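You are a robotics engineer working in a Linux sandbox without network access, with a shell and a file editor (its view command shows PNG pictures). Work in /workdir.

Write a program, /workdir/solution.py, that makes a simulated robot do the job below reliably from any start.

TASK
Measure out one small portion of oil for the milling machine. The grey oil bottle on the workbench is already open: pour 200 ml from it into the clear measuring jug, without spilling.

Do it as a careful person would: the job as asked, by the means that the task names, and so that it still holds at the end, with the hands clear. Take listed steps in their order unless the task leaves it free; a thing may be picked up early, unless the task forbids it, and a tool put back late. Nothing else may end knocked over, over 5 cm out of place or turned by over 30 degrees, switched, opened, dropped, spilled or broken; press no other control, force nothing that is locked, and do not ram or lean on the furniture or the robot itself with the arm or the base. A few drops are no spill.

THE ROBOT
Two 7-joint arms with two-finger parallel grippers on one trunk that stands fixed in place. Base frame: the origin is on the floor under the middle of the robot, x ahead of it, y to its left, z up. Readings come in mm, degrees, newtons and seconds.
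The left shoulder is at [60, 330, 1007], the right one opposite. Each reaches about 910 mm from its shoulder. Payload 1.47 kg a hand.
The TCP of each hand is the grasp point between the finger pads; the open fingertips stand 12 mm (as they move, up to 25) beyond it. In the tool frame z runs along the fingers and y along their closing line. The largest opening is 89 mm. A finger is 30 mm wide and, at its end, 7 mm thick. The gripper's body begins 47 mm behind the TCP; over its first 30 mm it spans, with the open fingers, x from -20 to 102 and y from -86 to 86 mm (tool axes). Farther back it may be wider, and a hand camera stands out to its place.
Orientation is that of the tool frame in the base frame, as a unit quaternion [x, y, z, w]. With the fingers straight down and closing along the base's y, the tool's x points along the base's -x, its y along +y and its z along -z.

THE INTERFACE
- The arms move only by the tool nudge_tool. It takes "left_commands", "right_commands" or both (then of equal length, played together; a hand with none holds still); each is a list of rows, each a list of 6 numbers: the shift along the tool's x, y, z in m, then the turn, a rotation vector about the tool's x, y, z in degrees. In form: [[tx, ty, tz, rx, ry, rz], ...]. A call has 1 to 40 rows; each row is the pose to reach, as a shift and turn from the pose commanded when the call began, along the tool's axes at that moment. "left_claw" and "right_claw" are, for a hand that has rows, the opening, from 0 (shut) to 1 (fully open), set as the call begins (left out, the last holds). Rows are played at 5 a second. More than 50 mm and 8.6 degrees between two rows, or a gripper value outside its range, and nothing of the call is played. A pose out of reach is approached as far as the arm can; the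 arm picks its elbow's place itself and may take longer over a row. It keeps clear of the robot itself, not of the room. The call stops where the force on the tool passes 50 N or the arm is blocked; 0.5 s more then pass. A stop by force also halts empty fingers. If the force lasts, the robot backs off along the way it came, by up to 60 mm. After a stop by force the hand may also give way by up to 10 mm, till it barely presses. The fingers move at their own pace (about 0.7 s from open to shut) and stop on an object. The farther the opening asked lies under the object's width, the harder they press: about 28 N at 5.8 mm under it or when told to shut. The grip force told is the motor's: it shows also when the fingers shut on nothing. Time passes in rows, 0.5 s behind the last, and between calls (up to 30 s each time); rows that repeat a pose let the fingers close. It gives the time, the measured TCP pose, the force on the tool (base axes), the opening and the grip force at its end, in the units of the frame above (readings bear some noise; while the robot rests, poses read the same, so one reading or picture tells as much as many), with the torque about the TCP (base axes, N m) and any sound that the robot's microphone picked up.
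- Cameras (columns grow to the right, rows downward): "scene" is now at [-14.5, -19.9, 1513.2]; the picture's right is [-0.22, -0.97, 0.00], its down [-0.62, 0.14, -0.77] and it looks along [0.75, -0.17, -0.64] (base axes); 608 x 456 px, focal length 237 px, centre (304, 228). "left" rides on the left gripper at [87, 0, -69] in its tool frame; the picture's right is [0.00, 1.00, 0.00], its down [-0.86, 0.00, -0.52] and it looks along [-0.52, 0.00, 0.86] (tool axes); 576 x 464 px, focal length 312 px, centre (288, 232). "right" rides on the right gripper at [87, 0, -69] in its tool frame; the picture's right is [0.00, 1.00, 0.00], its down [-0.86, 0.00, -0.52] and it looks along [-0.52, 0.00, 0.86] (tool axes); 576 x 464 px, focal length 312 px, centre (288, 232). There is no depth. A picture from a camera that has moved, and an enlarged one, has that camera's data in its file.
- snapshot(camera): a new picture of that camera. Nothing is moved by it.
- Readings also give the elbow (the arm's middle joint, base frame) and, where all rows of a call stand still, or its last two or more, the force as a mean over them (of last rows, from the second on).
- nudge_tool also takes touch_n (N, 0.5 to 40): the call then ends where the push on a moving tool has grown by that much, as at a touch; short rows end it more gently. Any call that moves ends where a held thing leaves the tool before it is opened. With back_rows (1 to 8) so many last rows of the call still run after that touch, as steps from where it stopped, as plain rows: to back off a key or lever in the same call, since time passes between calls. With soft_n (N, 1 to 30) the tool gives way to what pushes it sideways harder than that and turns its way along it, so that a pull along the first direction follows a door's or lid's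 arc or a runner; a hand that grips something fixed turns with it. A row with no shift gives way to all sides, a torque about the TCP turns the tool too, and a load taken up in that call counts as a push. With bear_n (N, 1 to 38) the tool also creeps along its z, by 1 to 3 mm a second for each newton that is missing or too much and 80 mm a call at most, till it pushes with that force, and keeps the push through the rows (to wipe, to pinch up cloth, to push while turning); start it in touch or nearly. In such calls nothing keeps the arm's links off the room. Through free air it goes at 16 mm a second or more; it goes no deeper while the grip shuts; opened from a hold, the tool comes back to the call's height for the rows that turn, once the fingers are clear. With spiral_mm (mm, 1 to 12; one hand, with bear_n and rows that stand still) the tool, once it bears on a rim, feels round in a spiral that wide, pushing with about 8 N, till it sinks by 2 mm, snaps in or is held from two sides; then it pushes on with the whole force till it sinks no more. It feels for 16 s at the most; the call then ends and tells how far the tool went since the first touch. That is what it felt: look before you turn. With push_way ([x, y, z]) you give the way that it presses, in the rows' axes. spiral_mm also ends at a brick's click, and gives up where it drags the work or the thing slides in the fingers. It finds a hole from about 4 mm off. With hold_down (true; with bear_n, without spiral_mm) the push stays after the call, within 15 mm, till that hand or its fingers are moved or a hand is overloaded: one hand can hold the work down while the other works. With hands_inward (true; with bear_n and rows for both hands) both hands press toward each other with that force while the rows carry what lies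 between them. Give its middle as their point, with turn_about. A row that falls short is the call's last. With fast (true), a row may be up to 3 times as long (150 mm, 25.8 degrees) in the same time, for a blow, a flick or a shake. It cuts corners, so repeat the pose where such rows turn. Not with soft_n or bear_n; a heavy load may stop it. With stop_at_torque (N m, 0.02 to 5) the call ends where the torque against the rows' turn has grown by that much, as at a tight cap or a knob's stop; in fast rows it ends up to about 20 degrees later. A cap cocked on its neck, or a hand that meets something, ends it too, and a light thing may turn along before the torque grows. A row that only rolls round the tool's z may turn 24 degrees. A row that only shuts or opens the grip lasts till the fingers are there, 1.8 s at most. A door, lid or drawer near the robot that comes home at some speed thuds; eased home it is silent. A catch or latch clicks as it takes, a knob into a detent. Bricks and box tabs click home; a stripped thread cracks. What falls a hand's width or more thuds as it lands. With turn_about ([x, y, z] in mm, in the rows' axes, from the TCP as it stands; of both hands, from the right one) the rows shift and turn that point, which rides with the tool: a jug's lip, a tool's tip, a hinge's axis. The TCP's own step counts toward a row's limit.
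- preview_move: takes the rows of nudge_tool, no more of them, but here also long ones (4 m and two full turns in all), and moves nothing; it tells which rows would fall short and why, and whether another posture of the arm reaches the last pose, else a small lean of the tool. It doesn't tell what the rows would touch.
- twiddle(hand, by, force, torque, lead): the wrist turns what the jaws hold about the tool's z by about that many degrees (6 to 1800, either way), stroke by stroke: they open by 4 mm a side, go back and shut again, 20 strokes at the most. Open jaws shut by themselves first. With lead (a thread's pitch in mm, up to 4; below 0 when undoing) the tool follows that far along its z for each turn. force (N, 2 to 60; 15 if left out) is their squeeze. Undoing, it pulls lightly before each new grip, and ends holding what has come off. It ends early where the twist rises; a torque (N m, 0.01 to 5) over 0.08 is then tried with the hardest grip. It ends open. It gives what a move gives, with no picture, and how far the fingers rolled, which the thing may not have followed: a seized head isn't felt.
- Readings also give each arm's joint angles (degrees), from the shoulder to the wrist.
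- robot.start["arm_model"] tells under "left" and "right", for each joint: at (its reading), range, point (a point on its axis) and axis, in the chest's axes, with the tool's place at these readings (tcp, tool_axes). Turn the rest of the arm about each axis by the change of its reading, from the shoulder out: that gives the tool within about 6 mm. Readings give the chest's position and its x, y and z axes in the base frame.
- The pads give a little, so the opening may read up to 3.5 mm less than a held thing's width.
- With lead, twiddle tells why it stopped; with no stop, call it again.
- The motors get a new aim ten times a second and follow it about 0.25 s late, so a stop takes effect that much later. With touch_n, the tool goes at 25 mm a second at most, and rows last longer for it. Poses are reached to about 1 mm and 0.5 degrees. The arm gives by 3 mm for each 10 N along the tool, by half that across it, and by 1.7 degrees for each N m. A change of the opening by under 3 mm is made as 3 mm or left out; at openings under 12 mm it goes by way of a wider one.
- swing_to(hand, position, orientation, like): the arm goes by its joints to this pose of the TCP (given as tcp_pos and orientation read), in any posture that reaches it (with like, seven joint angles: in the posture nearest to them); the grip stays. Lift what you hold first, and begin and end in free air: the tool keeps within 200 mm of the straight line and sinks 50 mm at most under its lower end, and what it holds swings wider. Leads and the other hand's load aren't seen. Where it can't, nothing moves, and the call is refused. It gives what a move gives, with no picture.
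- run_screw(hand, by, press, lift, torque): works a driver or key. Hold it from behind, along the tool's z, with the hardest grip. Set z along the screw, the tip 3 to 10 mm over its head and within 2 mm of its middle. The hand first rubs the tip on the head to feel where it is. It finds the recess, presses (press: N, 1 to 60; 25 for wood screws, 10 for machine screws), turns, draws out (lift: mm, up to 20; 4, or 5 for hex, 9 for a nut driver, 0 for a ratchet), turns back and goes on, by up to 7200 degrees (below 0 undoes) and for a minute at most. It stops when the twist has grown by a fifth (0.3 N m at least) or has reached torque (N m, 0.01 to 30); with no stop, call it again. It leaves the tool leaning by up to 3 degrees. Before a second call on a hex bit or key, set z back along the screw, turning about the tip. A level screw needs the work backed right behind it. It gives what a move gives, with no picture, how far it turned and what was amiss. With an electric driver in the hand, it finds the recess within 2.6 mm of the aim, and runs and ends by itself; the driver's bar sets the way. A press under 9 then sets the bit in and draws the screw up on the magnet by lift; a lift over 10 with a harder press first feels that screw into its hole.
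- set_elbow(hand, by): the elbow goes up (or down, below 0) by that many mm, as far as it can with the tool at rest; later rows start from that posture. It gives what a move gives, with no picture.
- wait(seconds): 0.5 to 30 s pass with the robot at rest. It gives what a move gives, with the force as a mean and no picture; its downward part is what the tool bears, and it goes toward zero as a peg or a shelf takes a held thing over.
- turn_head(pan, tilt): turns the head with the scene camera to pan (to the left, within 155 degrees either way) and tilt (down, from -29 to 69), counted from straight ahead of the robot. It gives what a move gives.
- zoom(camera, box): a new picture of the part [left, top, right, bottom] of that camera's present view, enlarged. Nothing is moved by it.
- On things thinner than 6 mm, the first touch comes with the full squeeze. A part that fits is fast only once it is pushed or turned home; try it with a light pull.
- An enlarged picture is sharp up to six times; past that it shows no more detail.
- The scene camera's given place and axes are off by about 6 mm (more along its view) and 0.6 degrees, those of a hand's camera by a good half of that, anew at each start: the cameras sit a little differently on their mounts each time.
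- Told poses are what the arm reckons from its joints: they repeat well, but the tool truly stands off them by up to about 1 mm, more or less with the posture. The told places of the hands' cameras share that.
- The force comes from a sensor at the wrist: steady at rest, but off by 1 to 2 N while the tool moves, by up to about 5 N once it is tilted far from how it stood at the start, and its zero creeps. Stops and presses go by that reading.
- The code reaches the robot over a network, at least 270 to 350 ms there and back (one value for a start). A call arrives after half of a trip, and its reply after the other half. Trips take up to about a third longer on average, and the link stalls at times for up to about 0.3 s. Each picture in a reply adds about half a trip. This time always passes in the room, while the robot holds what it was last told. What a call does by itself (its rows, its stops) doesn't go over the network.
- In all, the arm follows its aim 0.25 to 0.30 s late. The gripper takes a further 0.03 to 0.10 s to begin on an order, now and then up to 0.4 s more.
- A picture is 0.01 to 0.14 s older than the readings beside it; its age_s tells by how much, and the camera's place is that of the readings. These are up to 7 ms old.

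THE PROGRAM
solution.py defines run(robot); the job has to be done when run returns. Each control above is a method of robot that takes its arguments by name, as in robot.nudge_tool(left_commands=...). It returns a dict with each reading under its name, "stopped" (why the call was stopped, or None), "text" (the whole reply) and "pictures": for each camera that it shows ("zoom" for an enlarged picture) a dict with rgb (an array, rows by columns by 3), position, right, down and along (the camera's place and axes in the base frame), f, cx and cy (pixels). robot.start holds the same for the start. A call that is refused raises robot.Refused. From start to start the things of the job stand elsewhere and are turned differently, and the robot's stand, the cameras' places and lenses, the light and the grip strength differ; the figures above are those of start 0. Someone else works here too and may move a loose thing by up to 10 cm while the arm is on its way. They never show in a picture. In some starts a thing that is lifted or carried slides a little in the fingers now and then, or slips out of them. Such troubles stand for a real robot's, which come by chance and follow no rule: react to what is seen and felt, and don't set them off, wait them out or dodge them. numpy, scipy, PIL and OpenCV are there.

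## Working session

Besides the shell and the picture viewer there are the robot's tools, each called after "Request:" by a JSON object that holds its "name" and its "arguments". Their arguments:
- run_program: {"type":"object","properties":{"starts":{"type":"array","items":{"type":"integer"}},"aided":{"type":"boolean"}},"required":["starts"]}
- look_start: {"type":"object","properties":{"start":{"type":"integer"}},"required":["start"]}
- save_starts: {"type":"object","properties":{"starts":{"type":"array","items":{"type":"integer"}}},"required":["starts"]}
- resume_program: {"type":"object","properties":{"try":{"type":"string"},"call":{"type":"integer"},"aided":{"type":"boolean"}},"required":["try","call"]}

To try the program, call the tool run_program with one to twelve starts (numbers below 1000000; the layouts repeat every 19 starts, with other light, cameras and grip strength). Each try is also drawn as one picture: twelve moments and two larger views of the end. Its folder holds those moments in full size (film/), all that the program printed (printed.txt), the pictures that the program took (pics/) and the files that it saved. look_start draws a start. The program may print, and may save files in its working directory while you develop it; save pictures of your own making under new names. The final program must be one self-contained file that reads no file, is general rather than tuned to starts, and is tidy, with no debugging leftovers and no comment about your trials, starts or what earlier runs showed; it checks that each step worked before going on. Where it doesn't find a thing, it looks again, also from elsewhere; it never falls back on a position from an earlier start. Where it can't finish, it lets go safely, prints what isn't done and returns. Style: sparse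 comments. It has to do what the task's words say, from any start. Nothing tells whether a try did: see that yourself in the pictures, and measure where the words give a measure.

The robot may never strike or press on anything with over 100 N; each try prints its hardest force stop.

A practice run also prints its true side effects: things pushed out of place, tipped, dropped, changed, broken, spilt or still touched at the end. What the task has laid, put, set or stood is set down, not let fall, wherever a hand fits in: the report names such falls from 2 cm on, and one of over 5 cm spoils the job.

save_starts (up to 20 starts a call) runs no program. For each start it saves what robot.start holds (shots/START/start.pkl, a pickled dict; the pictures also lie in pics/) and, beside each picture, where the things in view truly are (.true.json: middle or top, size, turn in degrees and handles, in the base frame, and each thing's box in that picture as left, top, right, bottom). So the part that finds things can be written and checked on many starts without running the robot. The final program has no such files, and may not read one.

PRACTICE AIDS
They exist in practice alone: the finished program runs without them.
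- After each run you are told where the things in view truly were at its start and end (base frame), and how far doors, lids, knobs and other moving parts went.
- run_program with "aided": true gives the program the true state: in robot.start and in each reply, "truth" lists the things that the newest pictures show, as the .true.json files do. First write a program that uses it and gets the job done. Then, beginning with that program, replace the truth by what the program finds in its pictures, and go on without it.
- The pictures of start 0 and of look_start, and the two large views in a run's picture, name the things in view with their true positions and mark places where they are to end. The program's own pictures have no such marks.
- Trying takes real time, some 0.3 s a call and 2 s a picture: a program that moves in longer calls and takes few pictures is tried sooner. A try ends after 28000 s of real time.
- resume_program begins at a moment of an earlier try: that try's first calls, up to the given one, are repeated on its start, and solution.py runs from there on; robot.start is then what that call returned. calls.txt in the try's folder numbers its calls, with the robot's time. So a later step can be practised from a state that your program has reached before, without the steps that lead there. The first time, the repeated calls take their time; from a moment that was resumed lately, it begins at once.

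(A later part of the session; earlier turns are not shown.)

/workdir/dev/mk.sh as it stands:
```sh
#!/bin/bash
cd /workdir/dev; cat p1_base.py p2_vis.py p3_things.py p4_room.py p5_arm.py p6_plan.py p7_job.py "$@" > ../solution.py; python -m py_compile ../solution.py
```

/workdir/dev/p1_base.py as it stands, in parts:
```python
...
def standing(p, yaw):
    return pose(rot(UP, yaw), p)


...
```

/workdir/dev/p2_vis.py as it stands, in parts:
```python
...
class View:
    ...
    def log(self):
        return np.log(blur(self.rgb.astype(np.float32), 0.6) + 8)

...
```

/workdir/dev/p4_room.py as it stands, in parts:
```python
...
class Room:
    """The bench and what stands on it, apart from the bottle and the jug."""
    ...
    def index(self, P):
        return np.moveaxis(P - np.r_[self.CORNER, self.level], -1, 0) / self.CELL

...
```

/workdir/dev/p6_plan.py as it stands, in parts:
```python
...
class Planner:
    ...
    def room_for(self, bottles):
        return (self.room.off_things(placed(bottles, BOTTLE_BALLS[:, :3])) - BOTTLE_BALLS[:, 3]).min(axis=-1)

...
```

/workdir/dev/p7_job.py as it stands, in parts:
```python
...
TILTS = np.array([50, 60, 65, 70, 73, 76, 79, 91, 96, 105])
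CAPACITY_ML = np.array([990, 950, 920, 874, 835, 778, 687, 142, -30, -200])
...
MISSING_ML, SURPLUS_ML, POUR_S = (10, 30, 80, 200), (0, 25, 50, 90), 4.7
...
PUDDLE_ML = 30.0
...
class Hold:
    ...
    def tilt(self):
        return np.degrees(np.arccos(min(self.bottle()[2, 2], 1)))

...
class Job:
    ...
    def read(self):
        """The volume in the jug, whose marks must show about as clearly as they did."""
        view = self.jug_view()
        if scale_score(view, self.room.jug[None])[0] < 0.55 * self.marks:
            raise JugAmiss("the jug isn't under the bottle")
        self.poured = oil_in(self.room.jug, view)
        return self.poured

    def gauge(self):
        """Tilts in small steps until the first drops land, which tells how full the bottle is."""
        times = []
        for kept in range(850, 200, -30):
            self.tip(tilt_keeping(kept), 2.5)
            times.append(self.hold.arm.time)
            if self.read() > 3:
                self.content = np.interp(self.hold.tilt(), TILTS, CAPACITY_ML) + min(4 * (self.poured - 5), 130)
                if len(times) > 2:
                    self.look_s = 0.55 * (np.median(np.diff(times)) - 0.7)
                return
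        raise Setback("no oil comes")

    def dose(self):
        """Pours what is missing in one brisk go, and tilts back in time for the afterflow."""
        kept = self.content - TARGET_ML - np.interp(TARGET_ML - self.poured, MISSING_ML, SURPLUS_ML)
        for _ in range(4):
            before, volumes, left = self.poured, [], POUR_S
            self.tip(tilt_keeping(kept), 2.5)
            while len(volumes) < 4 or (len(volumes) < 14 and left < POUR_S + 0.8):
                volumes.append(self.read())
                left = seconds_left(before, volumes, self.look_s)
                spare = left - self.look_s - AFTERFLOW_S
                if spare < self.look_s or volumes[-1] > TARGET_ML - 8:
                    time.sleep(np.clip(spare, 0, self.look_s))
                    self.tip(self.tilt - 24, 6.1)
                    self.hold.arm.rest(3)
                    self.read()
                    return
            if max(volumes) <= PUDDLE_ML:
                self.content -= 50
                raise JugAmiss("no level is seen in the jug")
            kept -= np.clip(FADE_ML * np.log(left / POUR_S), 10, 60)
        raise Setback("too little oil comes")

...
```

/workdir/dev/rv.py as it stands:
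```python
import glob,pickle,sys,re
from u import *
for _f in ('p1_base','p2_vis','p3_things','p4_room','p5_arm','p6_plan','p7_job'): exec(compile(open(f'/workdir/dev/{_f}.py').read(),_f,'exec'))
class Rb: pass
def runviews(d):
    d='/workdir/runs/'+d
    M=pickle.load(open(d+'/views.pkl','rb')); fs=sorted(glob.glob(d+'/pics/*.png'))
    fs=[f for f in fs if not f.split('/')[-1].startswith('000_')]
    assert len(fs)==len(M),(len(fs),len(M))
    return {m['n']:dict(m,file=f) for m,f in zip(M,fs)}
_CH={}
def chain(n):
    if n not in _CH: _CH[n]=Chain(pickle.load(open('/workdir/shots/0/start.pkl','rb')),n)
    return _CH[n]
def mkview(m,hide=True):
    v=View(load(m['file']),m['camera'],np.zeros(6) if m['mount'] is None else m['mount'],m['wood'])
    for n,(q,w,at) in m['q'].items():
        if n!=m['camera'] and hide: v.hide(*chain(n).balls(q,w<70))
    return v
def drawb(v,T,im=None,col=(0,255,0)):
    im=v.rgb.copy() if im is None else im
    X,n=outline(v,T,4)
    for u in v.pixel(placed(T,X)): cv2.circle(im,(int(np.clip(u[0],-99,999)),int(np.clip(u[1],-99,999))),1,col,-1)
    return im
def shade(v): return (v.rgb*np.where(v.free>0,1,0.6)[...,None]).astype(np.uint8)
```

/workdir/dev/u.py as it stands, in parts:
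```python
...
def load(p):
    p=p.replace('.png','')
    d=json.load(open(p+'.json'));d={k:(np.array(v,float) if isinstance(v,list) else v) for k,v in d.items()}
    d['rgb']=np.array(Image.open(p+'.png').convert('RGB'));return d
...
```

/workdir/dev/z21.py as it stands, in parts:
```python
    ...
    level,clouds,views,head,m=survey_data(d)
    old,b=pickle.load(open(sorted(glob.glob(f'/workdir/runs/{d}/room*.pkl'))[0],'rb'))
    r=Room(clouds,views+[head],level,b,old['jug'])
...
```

```bash
cd /workdir/dev; cat > z26.py <<'E'
import sys,glob,re
import numpy as np
for d in sorted(x for a in sys.argv[1:] for x in glob.glob(f'/workdir/runs/{a}_*')):
    L=open(d+'/log.txt').read().split('\n')
    D=[l.split() for l in L if l.startswith('dose')]
    g=[x for x in D if x[3]=='None']; p=[x for x in D if x[3]!='None']
    if not p: continue
    i=max(k for k,l in enumerate(L) if l.startswith('dose') and 'None' in l)
    tr=[l for l in L[:i] if l.startswith(' track')][-1]
    lf=[float(l.split()[1]) for l in L if l.startswith('  left')]
    print(d.split('/')[-1][4:],re.search(r'\[(.*?)\]',tr).group(0).replace('.',''),'C%.0f'%float(p[0][3]),'g',[round(float(x[4])) for x in g[-3:]],'t%.1f>%.1f'%(float(g[-1][2]),float(p[0][2])),'l',p[0][5],'sp%.1f'%(float(p[-1][1])-float(g[-1][1])-3),' '.join('%.0f'%float(x[4]) for x in p),'| %.1f'%(lf[3] if len(lf)>3 else 0))
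E
python z26.py 043 044 046 048
```

```text
start100 [-2  0  1] C607 g [0, 1, 10] t81.4>87.1 l 0.44 sp8.4 55 73 97 117 137 147 158 174 197 | 3.3
start89 [17  5 -7] C528 g [0, 0, 6] t82.7>88.8 l 0.44 sp8.2 46 71 83 111 122 143 155 171 195 | 3.7
start90 [ 3  7 -4] C534 g [0, 1, 6] t82.7>88.7 l 0.49 sp8.5 53 81 102 122 137 151 168 198 | 3.2
start91 [ 9  2 -5] C605 g [0, 2, 9] t81.4>87.1 l 0.44 sp9.5 38 64 84 104 116 132 143 153 162 172 199 | 3.9
start92 [ 4  1 -2] C518 g [0, 2, 11] t83.3>89.0 l 0.5 sp9.8 50 74 98 118 135 146 155 166 175 200 | 3.4
start93 [12  1 -1] C614 g [0, 1, 7] t80.7>86.9 l 0.49 sp7.7 59 83 109 129 148 166 204 | 2.8
start94 [-1 -1  0] C732 g [0, 2, 12] t78.6>84.3 l 0.49 sp8.8 54 82 105 122 141 152 167 197 | 3.2
start95 [-1 -2  0] C752 g [0, 3, 16] t78.6>83.8 l 0.44 sp9.2 48 62 92 111 125 137 146 156 166 175 199 | 3.5
start96 [-1  1  1] C682 g [0, 2, 15] t80.0>85.4 l 0.44 sp8.3 53 75 101 116 134 147 162 171 199 | 3.3
start97 [12  2 -2] C558 g [0, 2, 17] t82.7>88.1 l 0.5 sp8.3 55 94 113 133 145 161 198 | 2.5
start98 [0 0 1] C598 g [0, 3, 15] t82.0>87.2 l 0.44 sp9.5 54 65 83 102 122 132 142 152 161 172 181 202 | 4.7
start99 [ 8  5 -1] C483 g [0, 2, 5] t83.3>89.8 l 0.44 sp7.7 53 80 105 125 143 162 198 | 2.7
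start101 [-1 -1  0] C517 g [0, 0, 5] t82.7>89.1 l 0.55 sp8.7 46 74 102 123 145 162 199 | 3.2
start102 [-5  1  0] C563 g [0, 0, 6] t82.0>88.1 l 0.49 sp8.4 54 77 98 119 137 154 167 196 | 3.5
start103 [22  9 -9] C611 g [0, 1, 11] t81.4>87.0 l 0.49 sp9.5 52 79 98 117 136 145 155 166 175 199 | 3.6
start104 [-1  1  1] C678 g [0, 0, 5] t79.4>85.5 l 0.44 sp8.5 50 78 106 121 136 150 166 198 | 2.8
start105 [-3 -1  0] C702 g [0, 0, 5] t78.6>85.0 l 0.49 sp5.4 19 20 20 18 1 0 0 0 0 0 53 0 | 22.7
start106 [ 1  2 -5] C519 g [0, 3, 12] t83.3>89.0 l 0.5 sp8.9 45 78 104 123 134 153 163 173 200 | 2.9
start107 [-1 -1  0] C759 g [0, 0, 12] t77.6>83.7 l 0.55 sp8.4 58 80 109 137 148 168 196 | 2.6
start108 [0 1 1] C653 g [0, 0, 5] t80.0>86.1 l 0.55 sp8.4 46 79 106 126 145 156 174 199 | 3.0
start109 [ 9  3 -2] C683 g [0, 1, 5] t79.4>85.4 l 0.49 sp9.2 50 75 101 118 137 155 167 196 | 3.4
start110 [ 7  2 -1] C586 g [0, 3, 14] t82.0>87.5 l 0.44 sp8.4 51 77 97 117 134 146 156 168 200 | 3.3
start111 [0 0 0] C522 g [0, 0, 3] t82.7>89.0 l 0.5 sp8.8 47 74 95 116 135 145 157 170 198 | 3.5
start112 [ 9  3 -2] C613 g [0, 0, 4] t80.7>87.0 l 0.55 sp8.7 50 80 107 135 148 164 198 | 2.6
start113 [12  2 -3] C685 g [0, 0, 8] t79.4>85.4 l 0.49 sp8.1 51 80 106 125 146 158 199 | 2.9
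start114 [-1 -1  1] C518 g [0, 2, 9] t83.3>89.0 l 0.55 sp10.2 75 97 115 133 143 153 164 174 197 | 3.2
start115 [0 3 1] C549 g [0, 0, 4] t82.0>88.4 l 0.44 sp7.8 54 89 112 129 144 160 198 | 2.5
start116 [0 3 0] C611 g [0, 0, 5] t80.7>87.0 l 0.5 sp7.8 59 77 102 123 142 161 172 198 | 3.3
start117 [-2 -2  1] C697 g [0, 0, 4] t78.6>85.2 l 0.55 sp7.7 96 125 147 165 202 | 1.4
start118 [ 0 -1 -1] C697 g [0, 1, 12] t79.4>85.1 l 0.5 sp9.7 46 76 96 115 133 145 155 164 174 201 | 3.6
start119 [ 3 -1  0] C594 g [0, 0, 6] t81.4>87.4 l 0.49 sp8.2 56 87 108 135 147 165 196 | 2.5
start120 [ 4  0 -2] C501 g [0, 1, 5] t83.3>89.4 l 0.55 sp9.3 43 75 103 123 143 153 168 198 | 3.1
start121 [ 3 -1 -5] C677 g [0, 1, 14] t80.0>85.5 l 0.55 sp9.5 65 84 107 127 147 156 169 199 | 3.4
start122 [3 3 0] C513 g [0, 2, 9] t83.3>89.1 l 0.5 sp8.5 50 75 98 121 140 151 166 197 | 3.2
start124 [-5 -4 -1] C516 g [0, 2, 13] t83.3>89.1 l 0.49 sp8.3 64 91 110 131 150 160 200 | 2.9
start143 [-2  3  1] C504 g [0, 0, 4] t83.3>89.4 l 0.49 sp8.3 90 114 131 148 159 174 199 | 2.2
start123 [15 -1 -2] C583 g [0, 2, 13] t82.0>87.6 l 0.58 sp12.6 45 67 86 105 115 126 136 146 155 165 171 175 185 195 | 5.0
start125 [-1  1  0] C662 g [0, 0, 4] t79.4>85.9 l 0.47 sp7.6 60 27 103 125 145 162 196 | 2.8
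start126 [-1  1  0] C638 g [0, 0, 5] t80.0>86.4 l 0.49 sp8.4 58 82 106 127 146 165 197 | 3.0
start127 [-2  1  0] C518 g [0, 0, 4] t82.7>89.1 l 0.39 sp8.0 48 61 89 105 125 140 152 165 195 | 3.5
start128 [-1  2 -1] C748 g [0, 1, 16] t78.6>83.9 l 0.49 sp10.6 50 74 92 103 123 132 142 151 160 166 172 182 199 | 4.7
start129 [0 1 1] C540 g [0, 0, 3] t82.0>88.6 l 0.5 sp7.9 54 80 102 131 150 163 201 | 2.7
start130 [11 -1 -1] C703 g [0, 1, 6] t78.6>85.0 l 0.49 sp8.5 61 92 112 132 142 159 171 197 | 2.7
start131 [10  3 -2] C595 g [0, 3, 11] t81.4>87.3 l 0.44 sp7.9 54 76 95 120 134 153 163 199 | 3.2
start132 [ 1 -2  0] C657 g [0, 0, 6] t80.0>86.0 l 0.44 sp8.6 51 69 91 116 129 146 155 170 197 | 3.4
start133 [5 2 1] C573 g [0, 0, 5] t81.4>87.8 l 0.44 sp7.9 58 76 104 124 143 154 164 199 | 2.9
start134 [-1  0  1] C592 g [0, 0, 9] t81.4>87.4 l 0.55 sp8.1 66 86 109 133 147 164 206 | 3.0
start135 [0 4 0] C523 g [0, 0, 7] t82.7>88.9 l 0.55 sp8.2 57 84 113 134 152 162 198 | 2.7
```

```bash
cd /workdir/dev; cat > z27.py <<'E'
import sys,glob,re
import numpy as np
R=[]
for d in sorted(x for a in sys.argv[1:] for x in glob.glob(f'/workdir/runs/{a}_*')):
    L=open(d+'/log.txt').read().split('\n')
    D=[l.split() for l in L if l.startswith('dose')]
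    g=[x for x in D if x[3]=='None']; p=[x for x in D if x[3]!='None']
    if not p or 'start105' in d: continue
    i=max(k for k,l in enumerate(L) if l.startswith('dose') and 'None' in l)
    tr=[l for l in L[:i] if l.startswith(' track')][-1]
    sl=np.array(re.search(r'\[(.*?)\]',tr).group(1).split(),float)
    R.append([float(p[-1][1])-float(g[-1][1])-3,float(g[-1][4]),float(g[-2][4]),float(p[0][3]),float(p[0][5]),sl[0],sl[2],float(p[-1][4]),len(p)-1])
R=np.array(R); print(len(R),'span',R[:,0].mean(),R[:,0].std(),'end',R[:,7].mean(),R[:,7].std())
for cols in ([1],[1,3],[1,4],[1,2,3,4,5,6]):
    A=np.c_[np.ones(len(R)),R[:,cols]-R[:,cols].mean(0)]; c=np.linalg.lstsq(A,R[:,0],rcond=None)[0]; print(cols,c.round(4),(R[:,0]-A@c).std())
print(np.polyfit(R[:,0],R[:,7],1))
for lo,hi in ((0,5),(5,8),(8,12),(12,30)):
    m=(R[:,1]>=lo)&(R[:,1]<hi); print(lo,hi,m.sum(),R[m,0].mean().round(2),R[m,0].std().round(2),R[m,0].max().round(1),R[m,7].mean().round(1))
E
python z27.py 043 044 046 048; python z27.py 037 038; grep -n "SURPLUS_ML" old/*/p7_job.py | grep "POUR_S =" | cut -c1-160
```

```text
47 span 8.670212765957446 0.8965453539849049 end 198.54106382978725 2.1298568866540992
[1] [8.6702 0.1002] 0.7964483594055777
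[1, 3] [ 8.6702e+00  1.0270e-01 -4.0000e-04] 0.795817654078082
[1, 4] [8.6702 0.1017 7.206 ] 0.7330516612265929
[1, 2, 3, 4, 5, 6] [ 8.6702e+00  6.0000e-02  1.9350e-01  4.0000e-04  7.7173e+00  8.9000e-03
 -5.1400e-02] 0.7053150942895092
[ -0.28901542 201.04688902]
0 5 11 8.21 0.41 8.8 198.4
5 8 15 8.32 0.46 9.3 198.0
8 12 10 9.0 0.78 10.2 199.1
12 30 11 9.31 1.24 12.6 199.0
24 span 8.612500000000002 0.6514806853110335 end 198.39791666666667 2.0993014297750463
[1] [8.6125 0.1078] 0.5456451438037243
[1, 3] [ 8.6125e+00  1.0090e-01 -2.1000e-03] 0.5225698958859133
[1, 4] [8.6125 0.0951 3.1667] 0.5207278630772758
[1, 2, 3, 4, 5, 6] [ 8.6125e+00  5.9100e-02  1.5370e-01 -2.2000e-03  3.2311e+00 -2.3200e-02
 -1.6200e-02] 0.4858806459750092
[  1.13718248 188.60393259]
0 5 4 8.15 0.51 8.7 197.2
5 8 11 8.56 0.53 9.5 198.7
8 12 5 8.36 0.48 8.9 198.2
12 30 4 9.53 0.29 10.0 199.0
old/v037/p7_job.py:11:MISSING_ML, SURPLUS_ML, POUR_S = (10, 30, 80, 200), (0, 25, 50, 90), 4.7
old/v041/p7_job.py:11:MISSING_ML, SURPLUS_ML, POUR_S = (10, 30, 80, 200), (0, 25, 50, 90), 4.7
old/v043/p7_job.py:11:MISSING_ML, SURPLUS_ML, POUR_S = (10, 30, 80, 200), (0, 25, 50, 90), 4.7
old/v044/p7_job.py:11:MISSING_ML, SURPLUS_ML, POUR_S = (10, 30, 80, 200), (0, 25, 50, 90), 4.7
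old/v046/p7_job.py:11:MISSING_ML, SURPLUS_ML, POUR_S = (10, 30, 80, 200), (0, 25, 50, 90), 4.7
```

```bash
cd /workdir/runs; grep -E "setback|fit_jug|^survey|taken" 048_start128/log.txt | cut -c1-120 | awk '{k=$1" "$2; if(k!=p){printf "\n%s", $0} else {printf " | %s %s %s", $3,$4,$NF}; p=k}' | cut -c1-230
```

```text
 fit_jug 19 [758.2 157.9 882.1 y-2.7 t2.5] 0.72 | [780.2 163.8 0.24 | [796.7 170.9 0.91 | [818.7 173.4 0.25 | [835.7 180.5 0.7
survey 5.09 880.21 590.0 550.0 [739.6 -16.9 880.2 y47.4 t0.0] [796.7 170.9 884.6 y0.7 t2.0]
taken right neck 0
 fit_jug 38 [796.5 171.0 884.6 y0.8 t2.0] 0.91
 fit_jug 42 [796.1 171.0 885.1 y1.0 t2.0] 0.91
 fit_jug 46 [796.1 171.0 885.1 y1.0 t2.0] 0.91
taken left side 0
 fit_jug 72 [796.1 171.0 885.1 y1.0 t2.0] 0.91
 fit_jug 76 [802.7 172.5 878.8 y-0.8 t2.2] 0.74
 fit_jug 77 [761.3 163.5 879.6 y-2.9 t3.2] 0.54 | [781.4 164.5 0.26 | [802.5 173.4 0.75 | [820.9 177.2 0.3 | [839.7 183.1 0.7
setback the jug isn't where it was
 fit_jug 78 [804.8 176.2 877.8 y0.8 t3.1] 0.74
 fit_jug 79 [757.9 160.9 882.7 y-2.8 t2.7] 0.53 | [780.5 163.4 0.28 | [802.8 173.6 0.74 | [819.0 174.2 0.3 | [839.6 183.2 0.7
 fit_jug 83 [796.0 170.9 885.2 y0.8 t2.0] 0.91
setback the jug isn't where it was
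 fit_jug 84 [795.9 171.0 885.2 y0.9 t2.0] 0.91
 fit_jug 88 [795.8 170.6 885.4 y0.7 t1.9] 0.91
 fit_jug 92 [795.7 170.6 885.4 y0.7 t1.9] 0.91
 fit_jug 96 [795.6 170.6 885.5 y0.7 t1.9] 0.91
 fit_jug 134 [796.7 170.9 884.2 y1.1 t1.2] 0.88
 fit_jug 138 [788.5 166.8 882.0 y-1.9 t5.6] 0.04
 fit_jug 139 [868.7 76.7 881.4 y50.6 t2.9] 0.3 | [905.3 70.6 0.02 | [917.4 76.7 0.33 | [944.9 68.2 0.06 | [955.1 78.9 0.15
 fit_jug 143 [797.2 171.0 883.7 y1.1 t1.2] 0.89
taken right side 0
 fit_jug 169 [796.8 170.8 884.1 y1.0 t1.2] 0.89
 fit_jug 173 [796.6 170.7 884.3 y1.0 t1.3] 0.89
 fit_jug 177 [797.3 171.1 883.7 y1.2 t1.2] 0.88
```

```bash
cd /workdir/dev; python - <<'E'
s=open('p7_job.py').read()
s=s.replace("MISSING_ML, SURPLUS_ML, POUR_S = (10, 30, 80, 200), (0, 25, 50, 90), 4.7","MISSING_ML, SURPLUS_ML, POUR_S = (10, 30, 80, 200), (0, 25, 52, 100), 4.3")
s=s.replace("""                self.content = np.interp(self.hold.tilt(), TILTS, CAPACITY_ML) + min(4 * (self.poured - 5), 130)
""","""                beyond = np.interp(self.poured, (3, 17, 45), (-6, 22, 130))
                self.content = np.interp(self.hold.tilt(), TILTS, CAPACITY_ML) + beyond
""")
s=s.replace("volumes.append(self.read())","volumes.append(max([self.read(), *volumes]))")
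s=s.replace("if max(volumes) <= PUDDLE_ML:","if volumes[-1] <= PUDDLE_ML:")
open('p7_job.py','w').write(s)
E
diff old/v046/p7_job.py p7_job.py; ./mk.sh hooks.py; grep -E "setback|track|taken|transfer|sound|heard|thud" ../runs/048_start127/log.txt | cut -c1-220 | head -12;  grep -E "setback|track|taken|transfer" ../runs/048_start130/log.txt | cut -c1-120 | head -30
```

```text
11c11
< MISSING_ML, SURPLUS_ML, POUR_S = (10, 30, 80, 200), (0, 25, 50, 90), 4.7
---
> MISSING_ML, SURPLUS_ML, POUR_S = (10, 30, 80, 200), (0, 25, 52, 100), 4.3
383c383,384
<                 self.content = np.interp(self.hold.tilt(), TILTS, CAPACITY_ML) + min(4 * (self.poured - 5), 130)
---
>                 beyond = np.interp(self.poured, (3, 17, 45), (-6, 22, 130))
>                 self.content = np.interp(self.hold.tilt(), TILTS, CAPACITY_ML) + beyond
396c397
<                 volumes.append(self.read())
---
>                 volumes.append(max([self.read(), *volumes]))
405c406
<             if max(volumes) <= PUDDLE_ML:
---
>             if volumes[-1] <= PUDDLE_ML:
transfer right True [705.0 -160.0 880.2 y145.0 t0.0] 0.84
 track 36 [0. 1. 0.] 0.51 [ 786.6 -312.8 1013.2] None
taken right neck 270
 track 40 [1. 0. 0.] 0.49 [ 730.4 -200.1 1012.5] None
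 track 44 [1. 0. 0.] 0.44 [ 705.7 -159.9 1013.8] None
 track 70 [-2.  0.  0.] 0.49 [ 705.8 -160.  1015.4] None
taken left side 180
 track 74 [-1.  1.  0.] 0.52 [ 737.6  -67.4 1132.4] None
 track 79 [0. 1. 0.] 0.5 [ 800.3   76.6 1187.9] None
 track 83 [0. 1. 0.] 0.51 [ 868.1  229.3 1165.2] None
 track 87 [0. 1. 0.] 0.54 [ 877.3  259.9 1020.7] None
 track 91 [-2.  1.  0.] 0.48 [ 848.1  201.8 1127.7] None
transfer right True [655.0 -100.0 880.4 y145.0 t0.0] 1.27
setback the bottle didn't come up
transfer right True [685.0 -100.0 880.3 y125.0 t0.0] 1.22
 track 75 [-4.  1. -1.] 0.42 [ 716.8 -123.1 1018. ] None
taken right neck 270
 track 79 [-2.  1. -1.] 0.43 [ 684.5 -100.1 1012.2] None
 track 105 [19. -1.  1.] 0.5 [688.1 -99.6 994.4] None
setback the bottle has slipped in the fingers
 track 146 [-2. -2.  0.] 0.5 [ 688.  -100.7 1016. ] None
taken left side 180
 track 151 [ 4. -2.  0.] 0.48 [ 609.4   28.  1012.1] None
 track 156 [ 4. -2.  0.] 0.59 [ 585.8  176.9 1022.2] None
 track 161 [ 4. -2.  0.] 0.49 [ 658.   307.7 1025.9] None
 track 165 [ 4. -2.  0.] 0.51 [ 798.7  319.5 1021.2] None
 track 169 [11. -1. -1.] 0.47 [ 781.4  264.3 1122.3] None
 track 196 [11.  0. -1.] 0.43 [ 779.4  259.8 1127.3] None
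 track 199 [13.  0. -1.] 0.46 [ 797.8  319.7 1019.8] None
 track 202 [13.  0. -1.] 0.45 [ 636.7  340.5 1019.7] None
 track 206 [18.  1. -2.] 0.49 [ 585.9  191.9 1016.3] None
 track 211 [18.  1. -2.] 0.46 [ 626.    27.  1020.4] None
 track 215 [19.  2. -4.] 0.44 [ 689.4 -101.8 1011.9] None
transfer right True [718.2 -121.4 880.4 y107.6 t0.0] 0.77
 track 242 [-1.  1.  0.] 0.39 [ 688.1 -101.  1015. ] None
taken right neck 270
 track 246 [-1.  1.  0.] 0.4 [ 718.2 -120.5 1013.6] None
```

Request:
{"name": "run_program", "arguments": {"starts": [136,137,138,139,140,141,142,144,145,146,147,148]}}

```text
start 136: the program ran to its end; ended at 201 s after 146 calls; force stops 0; side effects: none; picture: runs/049_start136/film.png
truly, at the start (base frame, mm): way oil bottle middle [727.0, 46.0, 991.0], turned 121.0 degrees; measuring jug middle [798.0, 254.0, 954.0], turned -91.0 degrees
truly, at the end (base frame, mm): way oil bottle middle [728.0, 58.0, 991.0], turned 124.0 degrees; measuring jug middle [798.0, 255.0, 953.0], turned -90.0 degrees; deburring stone middle [710.0, -340.0, 892.0], turned 0.0 degrees
truly, parts that move: parts scale tare button slides from 0 (shut) to 2 (open) mm: -0 at the start, -0 to -0 on the way, -0 at the end; spray button slides from 0 (shut) to 4 (open) mm: -0 at the start, -0 to -0 on the way, -0 at the end; left workbench drawer slides from 0 (shut) to 465 (open) mm: 0 at the start, 0 to 0 on the way, 0 at the end
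Setback: the bottle has slipped in the fingers.
Done: about 203 ml of oil are in the jug.

start 137: the program ran to its end; ended at 306 s after 235 calls; force stops 0; side effects: none; picture: runs/049_start137/film.png
truly, at the start (base frame, mm): way oil bottle middle [745.0, -146.0, 991.0], turned -120.0 degrees; measuring jug middle [748.0, 104.0, 954.0], turned -91.0 degrees
truly, at the end (base frame, mm): way oil bottle middle [746.0, -143.0, 991.0], turned -120.0 degrees; measuring jug middle [748.0, 105.0, 953.0], turned -90.0 degrees; deburring stone middle [660.0, -490.0, 892.0], turned 0.0 degrees; job card middle [650.0, -300.0, 881.0], turned -90.0 degrees
truly, parts that move: spray button slides from 0 (shut) to 4 (open) mm: -0 at the start, -0 to -0 on the way, -0 at the end; spray bottle trigger turns from 0 (shut) to 20 (open) degrees: -0 at the start, -0 to -0 on the way, -0 at the end; left workbench drawer slides from 0 (shut) to 465 (open) mm: 0 at the start, 0 to 0 on the way, 0 at the end
Setback: the bottle didn't come up.
Done: about 204 ml of oil are in the jug.

start 138: the program ran to its end; ended at 473 s after 323 calls; force stops 0; side effects: none; picture: runs/049_start138/film.png
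truly, at the start (base frame, mm): way oil bottle middle [654.0, 63.0, 991.0], turned -107.0 degrees; measuring jug middle [748.0, 254.0, 954.0], turned -91.0 degrees
truly, at the end (base frame, mm): way oil bottle middle [655.0, 62.0, 991.0], turned -104.0 degrees; measuring jug middle [748.0, 255.0, 953.0], turned -90.0 degrees; deburring stone middle [660.0, -340.0, 892.0], turned 0.0 degrees; parts scale tare button middle [634.0, -605.0, 899.0], slid to -0.0 (shut 0.0, open 2.0)
truly, parts that move: parts scale tare button slides from 0 (shut) to 2 (open) mm: -0 at the start, -0 to -0 on the way, -0 at the end; spray button slides from 0 (shut) to 4 (open) mm: -0 at the start, -0 to -0 on the way, -0 at the end; left workbench drawer slides from 0 (shut) to 465 (open) mm: 0 at the start, 0 to 0 on the way, 0 at the end
Setback: the bottle has slipped in the fingers.
Setback: the bottle has slipped in the fingers.
Setback: the bottle has slipped in the fingers.
Done: about 199 ml of oil are in the jug.

start 139: the program ran to its end; ended at 284 s after 222 calls; force stops 0; side effects: none; picture: runs/049_start139/film.png
truly, at the start (base frame, mm): way oil bottle middle [676.0, -21.0, 991.0], turned -98.0 degrees; measuring jug middle [798.0, 204.0, 954.0], turned -91.0 degrees
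truly, at the end (base frame, mm): way oil bottle middle [681.0, -24.0, 991.0], turned -99.0 degrees; measuring jug middle [798.0, 205.0, 953.0], turned -90.0 degrees; deburring stone middle [710.0, -390.0, 892.0], turned 0.0 degrees
truly, parts that move: spray button slides from 0 (shut) to 4 (open) mm: -0 at the start, -0 to -0 on the way, -0 at the end; left workbench drawer slides from 0 (shut) to 465 (open) mm: 0 at the start, 0 to 0 on the way, 0 at the end
Setback: the right arm was held up (stopped in row 5 (right hand): the held thing left the tool; the commanded pose is now the measured one).
Done: about 199 ml of oil are in the jug.

start 140: the program ran to its end; ended at 170 s after 128 calls; force stops 0; side effects: none; picture: runs/049_start140/film.png
truly, at the start (base frame, mm): way oil bottle middle [613.0, -6.0, 991.0], turned -4.0 degrees; measuring jug middle [648.0, 204.0, 954.0], turned -91.0 degrees
truly, at the end (base frame, mm): way oil bottle middle [612.0, -5.0, 991.0], turned -4.0 degrees; measuring jug middle [648.0, 205.0, 953.0], turned -90.0 degrees; deburring stone middle [560.0, -390.0, 892.0], turned 0.0 degrees; microfibre cloth middle [650.0, 419.0, 883.0], its own corners [[486.0, 588.0, 884.0], [484.0, 265.0, 883.0], [804.0, 255.0, 883.0], [809.0, 579.0, 883.0]], 100% lying open; job card middle [550.0, -200.0, 881.0], turned -90.0 degrees; parts scale middle [620.0, -600.0, 889.0], turned -90.0 degrees
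truly, parts that move: spray button slides from 0 (shut) to 4 (open) mm: -0 at the start, -0 to -0 on the way, -0 at the end; left workbench drawer slides from 0 (shut) to 465 (open) mm: 0 at the start, 0 to 0 on the way, 0 at the end
Done: about 204 ml of oil are in the jug.

start 141: the program ran to its end; ended at 144 s after 113 calls; force stops 0; side effects: none; picture: runs/049_start141/film.png
truly, at the start (base frame, mm): way oil bottle middle [625.0, -143.0, 991.0], turned -151.0 degrees; measuring jug middle [748.0, 104.0, 954.0], turned -91.0 degrees
truly, at the end (base frame, mm): way oil bottle middle [624.0, -144.0, 991.0], turned -151.0 degrees; measuring jug middle [748.0, 105.0, 953.0], turned -90.0 degrees; deburring stone middle [660.0, -490.0, 892.0], turned 0.0 degrees; job card middle [650.0, -300.0, 881.0], turned -90.0 degrees
truly, parts that move: spray button slides from 0 (shut) to 4 (open) mm: -0 at the start, -0 to -0 on the way, -0 at the end; left workbench drawer slides from 0 (shut) to 465 (open) mm: 0 at the start, 0 to 0 on the way, 0 at the end
Done: about 204 ml of oil are in the jug.

start 142: the program ran to its end; ended at 164 s after 121 calls; force stops 0; side effects: none; picture: runs/049_start142/film.png
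truly, at the start (base frame, mm): way oil bottle middle [539.0, -13.0, 991.0], turned 115.0 degrees; measuring jug middle [698.0, 204.0, 954.0], turned -91.0 degrees
truly, at the end (base frame, mm): way oil bottle middle [539.0, -15.0, 991.0], turned 115.0 degrees; measuring jug middle [698.0, 205.0, 953.0], turned -90.0 degrees; deburring stone middle [610.0, -390.0, 892.0], turned 0.0 degrees; job card middle [600.0, -200.0, 881.0], turned -90.0 degrees; microfibre cloth middle [700.0, 419.0, 883.0], its own corners [[536.0, 588.0, 884.0], [534.0, 265.0, 883.0], [854.0, 255.0, 883.0], [859.0, 579.0, 883.0]], 100% lying open
truly, parts that move: spray button slides from 0 (shut) to 4 (open) mm: -0 at the start, -0 to -0 on the way, -0 at the end; left workbench drawer slides from 0 (shut) to 465 (open) mm: 0 at the start, 0 to 0 on the way, 0 at the end; parts scale tare button slides from 0 (shut) to 2 (open) mm: -0 at the start, -0 to -0 on the way, -0 at the end
Done: about 201 ml of oil are in the jug.

start 144: the program ran to its end; ended at 170 s after 122 calls; force stops 0; side effects: none; picture: runs/049_start144/film.png
truly, at the start (base frame, mm): way oil bottle middle [591.0, -120.0, 991.0], turned 99.0 degrees; measuring jug middle [748.0, 154.0, 954.0], turned -91.0 degrees
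truly, at the end (base frame, mm): way oil bottle middle [592.0, -119.0, 991.0], turned 99.0 degrees; measuring jug middle [748.0, 155.0, 953.0], turned -90.0 degrees; deburring stone middle [660.0, -440.0, 892.0], turned 0.0 degrees; job card middle [650.0, -250.0, 881.0], turned -90.0 degrees
truly, parts that move: spray button slides from 0 (shut) to 4 (open) mm: -0 at the start, -0 to -0 on the way, -0 at the end; left workbench drawer slides from 0 (shut) to 465 (open) mm: 0 at the start, 0 to 0 on the way, 0 at the end
Done: about 200 ml of oil are in the jug.

start 145: the program ran to its end; ended at 155 s after 120 calls; force stops 0; side effects: none; picture: runs/049_start145/film.png
truly, at the start (base frame, mm): way oil bottle middle [541.0, -59.0, 991.0], turned -70.0 degrees; measuring jug middle [698.0, 104.0, 954.0], turned -91.0 degrees
truly, at the end (base frame, mm): way oil bottle middle [541.0, -58.0, 991.0], turned -70.0 degrees; measuring jug middle [698.0, 105.0, 953.0], turned -90.0 degrees; deburring stone middle [610.0, -490.0, 892.0], turned 0.0 degrees; job card middle [600.0, -300.0, 881.0], turned -90.0 degrees; microfibre cloth middle [700.0, 319.0, 883.0], its own corners [[536.0, 488.0, 884.0], [534.0, 165.0, 883.0], [854.0, 155.0, 883.0], [859.0, 479.0, 883.0]], 100% lying open
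truly, parts that move: spray button slides from 0 (shut) to 4 (open) mm: -0 at the start, -0 to -0 on the way, -0 at the end; left workbench drawer slides from 0 (shut) to 465 (open) mm: 0 at the start, 0 to 0 on the way, 0 at the end
Done: about 202 ml of oil are in the jug.

start 146: the program ran to its end; ended at 458 s after 337 calls; force stops 0; side effects: none; picture: runs/049_start146/film.png
truly, at the start (base frame, mm): way oil bottle middle [783.0, -311.0, 991.0], turned 97.0 degrees; measuring jug middle [798.0, 104.0, 954.0], turned -91.0 degrees
truly, at the end (base frame, mm): way oil bottle middle [763.0, -179.0, 991.0], turned 119.0 degrees; measuring jug middle [798.0, 105.0, 953.0], turned -90.0 degrees; deburring stone middle [710.0, -490.0, 892.0], turned 0.0 degrees; job card middle [700.0, -300.0, 881.0], turned -90.0 degrees
truly, parts that move: spray button slides from 0 (shut) to 4 (open) mm: -0 at the start, -0 to -0 on the way, -0 at the end; spray bottle trigger turns from 0 (shut) to 20 (open) degrees: -0 at the start, -0 to -0 on the way, -0 at the end; left workbench drawer slides from 0 (shut) to 465 (open) mm: 0 at the start, 0 to 0 on the way, 0 at the end
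Setback: the left arm was held up (stopped in row 9 (left hand): the held thing left the tool; the commanded pose is now the measured one).
Setback: it found no way there; nothing moved.
Setback: the bottle didn't come up.
Setback: the bottle has slipped in the fingers.
Setback: the bottle has slipped in the fingers.
Done: about 202 ml of oil are in the jug.

start 147: the program ran to its end; ended at 238 s after 171 calls; force stops 0; side effects: none; picture: runs/049_start147/film.png
truly, at the start (base frame, mm): way oil bottle middle [739.0, -17.0, 991.0], turned 47.0 degrees; measuring jug middle [798.0, 154.0, 954.0], turned -91.0 degrees
truly, at the end (base frame, mm): way oil bottle middle [740.0, -17.0, 991.0], turned 47.0 degrees; measuring jug middle [798.0, 155.0, 953.0], turned -90.0 degrees; deburring stone middle [710.0, -440.0, 892.0], turned 0.0 degrees
truly, parts that move: spray button slides from 0 (shut) to 4 (open) mm: -0 at the start, -0 to -0 on the way, -0 at the end; left workbench drawer slides from 0 (shut) to 465 (open) mm: 0 at the start, 0 to 0 on the way, 0 at the end; spray bottle trigger turns from 0 (shut) to 20 (open) degrees: -0 at the start, -0 to -0 on the way, -0 at the end
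Done: about 199 ml of oil are in the jug.

start 148: the program ran to its end; ended at 148 s after 112 calls; force stops 0; side effects: none; picture: runs/049_start148/film.png
truly, at the start (base frame, mm): way oil bottle middle [657.0, 17.0, 991.0], turned -53.0 degrees; measuring jug middle [798.0, 104.0, 954.0], turned -91.0 degrees
truly, at the end (base frame, mm): way oil bottle middle [653.0, 25.0, 991.0], turned -52.0 degrees; measuring jug middle [798.0, 105.0, 953.0], turned -90.0 degrees; deburring stone middle [710.0, -490.0, 892.0], turned 0.0 degrees; job card middle [700.0, -300.0, 881.0], turned -90.0 degrees
truly, parts that move: spray button slides from 0 (shut) to 4 (open) mm: -0 at the start, -0 to -0 on the way, -0 at the end; left workbench drawer slides from 0 (shut) to 465 (open) mm: 0 at the start, 0 to 0 on the way, 0 at the end
Done: about 200 ml of oil are in the jug.
```

```bash
cd /workdir/dev; python z27.py 049; python z26.py 049; cd ../runs; grep -E "setback|track|taken|transfer|landing|^survey|pouring_hold" 049_start146/log.txt | cut -c1-130
```

```text
12 span 7.833333333333331 0.3944053188733115 end 201.35416666666666 1.8594240072906703
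[1] [ 7.8333 -0.0244] 0.38613683714410885
[1, 3] [ 7.8333e+00 -4.1600e-02 -2.1000e-03] 0.35103821189423934
[1, 4] [ 7.8333 -0.009   5.2426] 0.33133239229452127
[1, 2, 3, 4, 5, 6] [ 7.8333e+00  9.5100e-02 -5.9720e-01 -1.5000e-03  5.5100e-01  5.2600e-02
 -6.7800e-02] 0.2549821144511387
[  1.76642857 187.51714286]
0 5 2 7.75 0.35 8.1 201.3
5 8 5 8.02 0.31 8.6 201.6
8 12 3 7.8 0.42 8.4 201.6
12 30 2 7.5 0.3 7.8 200.6
start136 [ 2 -1 -1] C474 g [0, 0, 8] t84.0>90.2 l 0.55 sp8.6 51 84 106 127 140 160 170 203 | 3.0
start137 [ 2  3 -1] C506 g [0, 2, 10] t83.3>89.5 l 0.49 sp8.4 57 85 103 121 141 152 163 173 204 | 3.3
start138 [13 -2  1] C735 g [0, 1, 6] t77.6>84.5 l 0.55 sp7.8 66 94 121 147 166 199 | 2.0
start139 [-4  3  2] C596 g [0, 2, 13] t81.4>87.5 l 0.44 sp7.2 52 75 109 134 151 199 | 2.2
start140 [-2  1  0] C502 g [0, 0, 6] t83.3>89.6 l 0.5 sp8.1 62 93 112 133 152 166 204 | 2.6
start141 [-1  1  0] C577 g [0, 0, 4] t81.4>88.0 l 0.44 sp7.4 55 87 107 126 145 156 173 204 | 2.6
start142 [-2 -1  0] C594 g [0, 1, 12] t81.4>87.5 l 0.44 sp7.5 67 89 117 137 154 201 | 2.2
start144 [ 1  2 -1] C581 g [0, 1, 8] t81.4>87.9 l 0.55 sp7.5 60 93 122 143 163 200 | 2.1
start145 [0 0 0] C517 g [0, 2, 14] t83.3>89.2 l 0.49 sp7.8 58 89 104 127 146 163 202 | 3.0
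start146 [-1  0  0] C553 g [0, 1, 6] t82.0>88.5 l 0.49 sp7.8 47 88 113 133 152 163 202 | 2.3
start147 [-1 -1  1] C733 g [0, 0, 5] t77.6>84.6 l 0.5 sp8.1 63 85 105 125 145 158 174 199 | 3.2
start148 [ 6  3 -1] C616 g [0, 1, 5] t80.7>87.1 l 0.49 sp7.8 51 87 112 133 147 167 200 | 2.3
survey 4.95 880.07 600.0 500.0 [779.4 -309.8 880.1 y97.0 t0.0] [793.2 122.0 884.7 y0.5 t1.9]
pouring_hold False 0.04
transfer right True [705.0 -160.0 880.1 y145.0 t0.0] 0.76
 track 36 [-1.  1. -1.] 0.56 [ 779.7 -309.3 1014.9] None
taken right neck 270
landing [705.0 -160.0 880.1 y145.0 t0.0] asked [705.0 -160.0 880.1 y145.0 t0.0] 0.02
 track 40 [ 2.  2. -1.] 0.57 [ 765.8 -189.4 1011.8] None
 track 44 [ 3.  2. -1.] 0.56 [ 704.6 -159.8 1012.8] None
pouring_hold True 0.62
 track 70 [0. 0. 0.] 0.53 [ 703.6 -159.  1013.9] None
taken left side 180
setback the left arm was held up (stopped in row 9 (left hand): the held thing left the tool; the commanded pose is now the measur
survey 5.56 879.92 600.0 500.0 [703.7 -79.9 879.9 y131.3 t0.0] [794.5 122.2 883.4 y0.4 t2.0]
pouring_hold True 0.62
 track 113 [-1.  0.  0.] 0.52 [ 704.8  -79.3 1013.5] None
taken left side 180
 track 118 [-1.  0.  0.] 0.53 [ 642.4   89.  1017.7] None
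 track 123 [-1.  0.  0.] 0.58 [ 690.2  257.4 1019.7] None
 track 127 [-1.  0.  0.] 0.59 [ 849.3  272.9 1018.8] None
 track 131 [-1.  0.  0.] 0.58 [ 829.2  212.5 1126.2] None
 track 167 [-1.  5.  0.] 0.47 [ 833.6  211.7 1126.7] None
 track 170 [ 7.  6. -5.] 0.39 [ 849.3  272.2 1009.9] None
landing [705.1 -79.4 879.9 y129.2 t0.0] asked [705.1 -79.4 879.9 y129.2 t0.0] 0.01
 track 173 [ 7.  7. -5.] 0.41 [ 684.1  262.1 1011.2] None
 track 177 [ 7.  7. -5.] 0.44 [ 641.7   79.2 1012.2] None
 track 182 [  8.   7. -13.] 0.42 [ 705.8  -80.8 1007.4] None
survey 4.94 880.12 600.0 490.0 [695.5 -70.0 880.1 y129.4 t0.0] [793.7 122.0 883.7 y1.0 t1.4]
transfer right True [781.0 -309.2 880.1 y96.9 t0.0] 0.69
setback the bottle didn't come up
survey 4.77 879.95 600.0 500.0 [696.3 -69.2 879.9 y129.1 t0.0] [794.5 122.4 883.4 y1.1 t1.5]
transfer right True [781.0 -309.2 880.1 y96.9 t0.0] 0.71
 track 267 [6. 0. 0.] 0.45 [ 695.7  -69.  1007.1] None
taken right neck 270
landing [781.0 -309.2 880.1 y96.9 t0.0] asked [781.0 -309.2 880.1 y96.9 t0.0] 0.02
 track 271 [12.  1. -1.] 0.46 [ 763.9 -179.3 1004.3] None
setback the bottle has slipped in the fingers
survey 5.07 880.04 600.0 500.0 [761.2 -179.9 880.0 y119.0 t0.0] [794.1 122.4 883.1 y1.1 t1.5]
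transfer right True [781.0 -309.2 880.1 y96.9 t0.0] 0.66
 track 312 [17. -1.  0.] 0.41 [ 761.4 -180.6  994.8] None
setback the bottle has slipped in the fingers
survey 5.06 880.05 600.0 500.0 [760.7 -177.5 880.0 y119.7 t0.0] [794.2 122.3 883.5 y0.9 t1.4]
```

View /workdir/runs/049_start146/film.png

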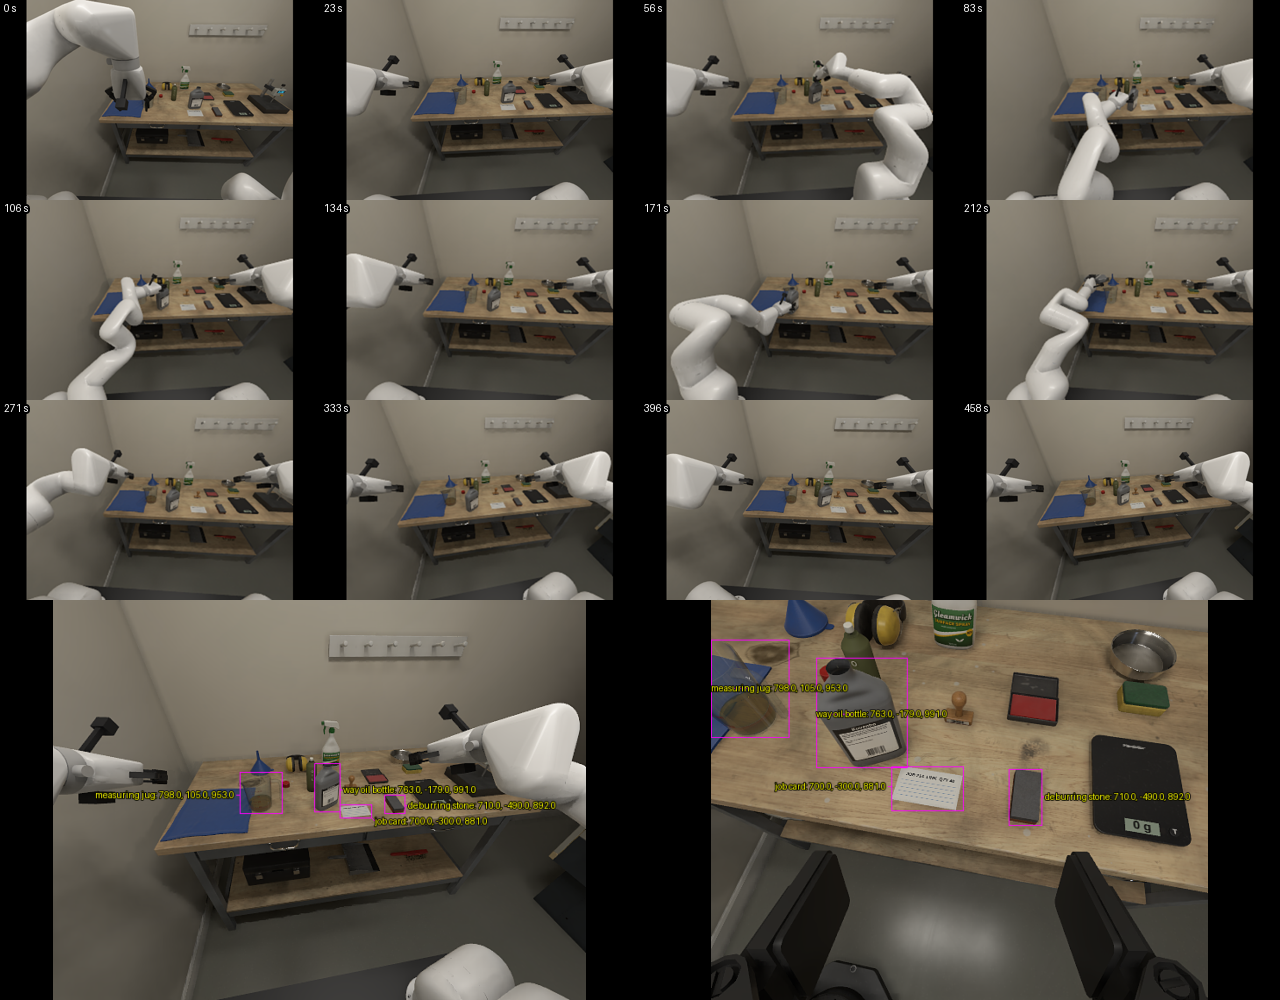

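```bash
cd /workdir/dev; cat > z28.py <<'E'
from rv import *
d='/workdir/runs/049_start146/'
org=standing([781.0,-309.2,880.1],96.9)
for f in sorted(glob.glob(d+'room*.pkl')):
    D,b=pickle.load(open(f,'rb')); r=Room.__new__(Room); r.__dict__=D
    p=Planner({},r,None); print(f[-9:],p.room_for(org).round(1))
    if f[-5] in '06':
        i=r.index(org[:3,3]).round().astype(int)
        print('\n'.join(''.join(' .23456789abcdefghijklmnopqrstuvw'[h] for h in row[::-1]) for row in r.height[i[0]-9:i[0]+12,i[1]-14:i[1]+20][::-1]))
E
python z28.py; ls ../runs/049_start146/*.pkl
```

```text
room0.pkl 39.0
iiihgd             2677         4 
ihggg             227774          
hhgff             22566           
fcdee               44            
   dd                             
   4                              
                                  
                                  
                                  
                                  
                                  
                                  
                                  
                                  
                                  
                                  
                                  
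                                  
                                  
                                  
                                  
room1.pkl 38.4
room2.pkl 29.1
room3.pkl 38.4
room4.pkl 38.4
room5.pkl -8.0
../runs/049_start146/room0.pkl
../runs/049_start146/room1.pkl
../runs/049_start146/room2.pkl
../runs/049_start146/room3.pkl
../runs/049_start146/room4.pkl
../runs/049_start146/room5.pkl
../runs/049_start146/views.pkl
```

```bash
cd /workdir/dev; sed -i "s/in '06'/in '5'/" z28.py; python z28.py | tail -22
```

```text
room5.pkl -8.0
iihhg             2278775         
hhhgh             2678775         
gfeeh              677775         
 a  d               676           
d                     6           
 44                               
  44                4             
                   4              
                  44              
                                  
                                  
                                  
                                  
                                  
                                  
                                  
                                  
                                  
                                  
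                                  
                                  
```

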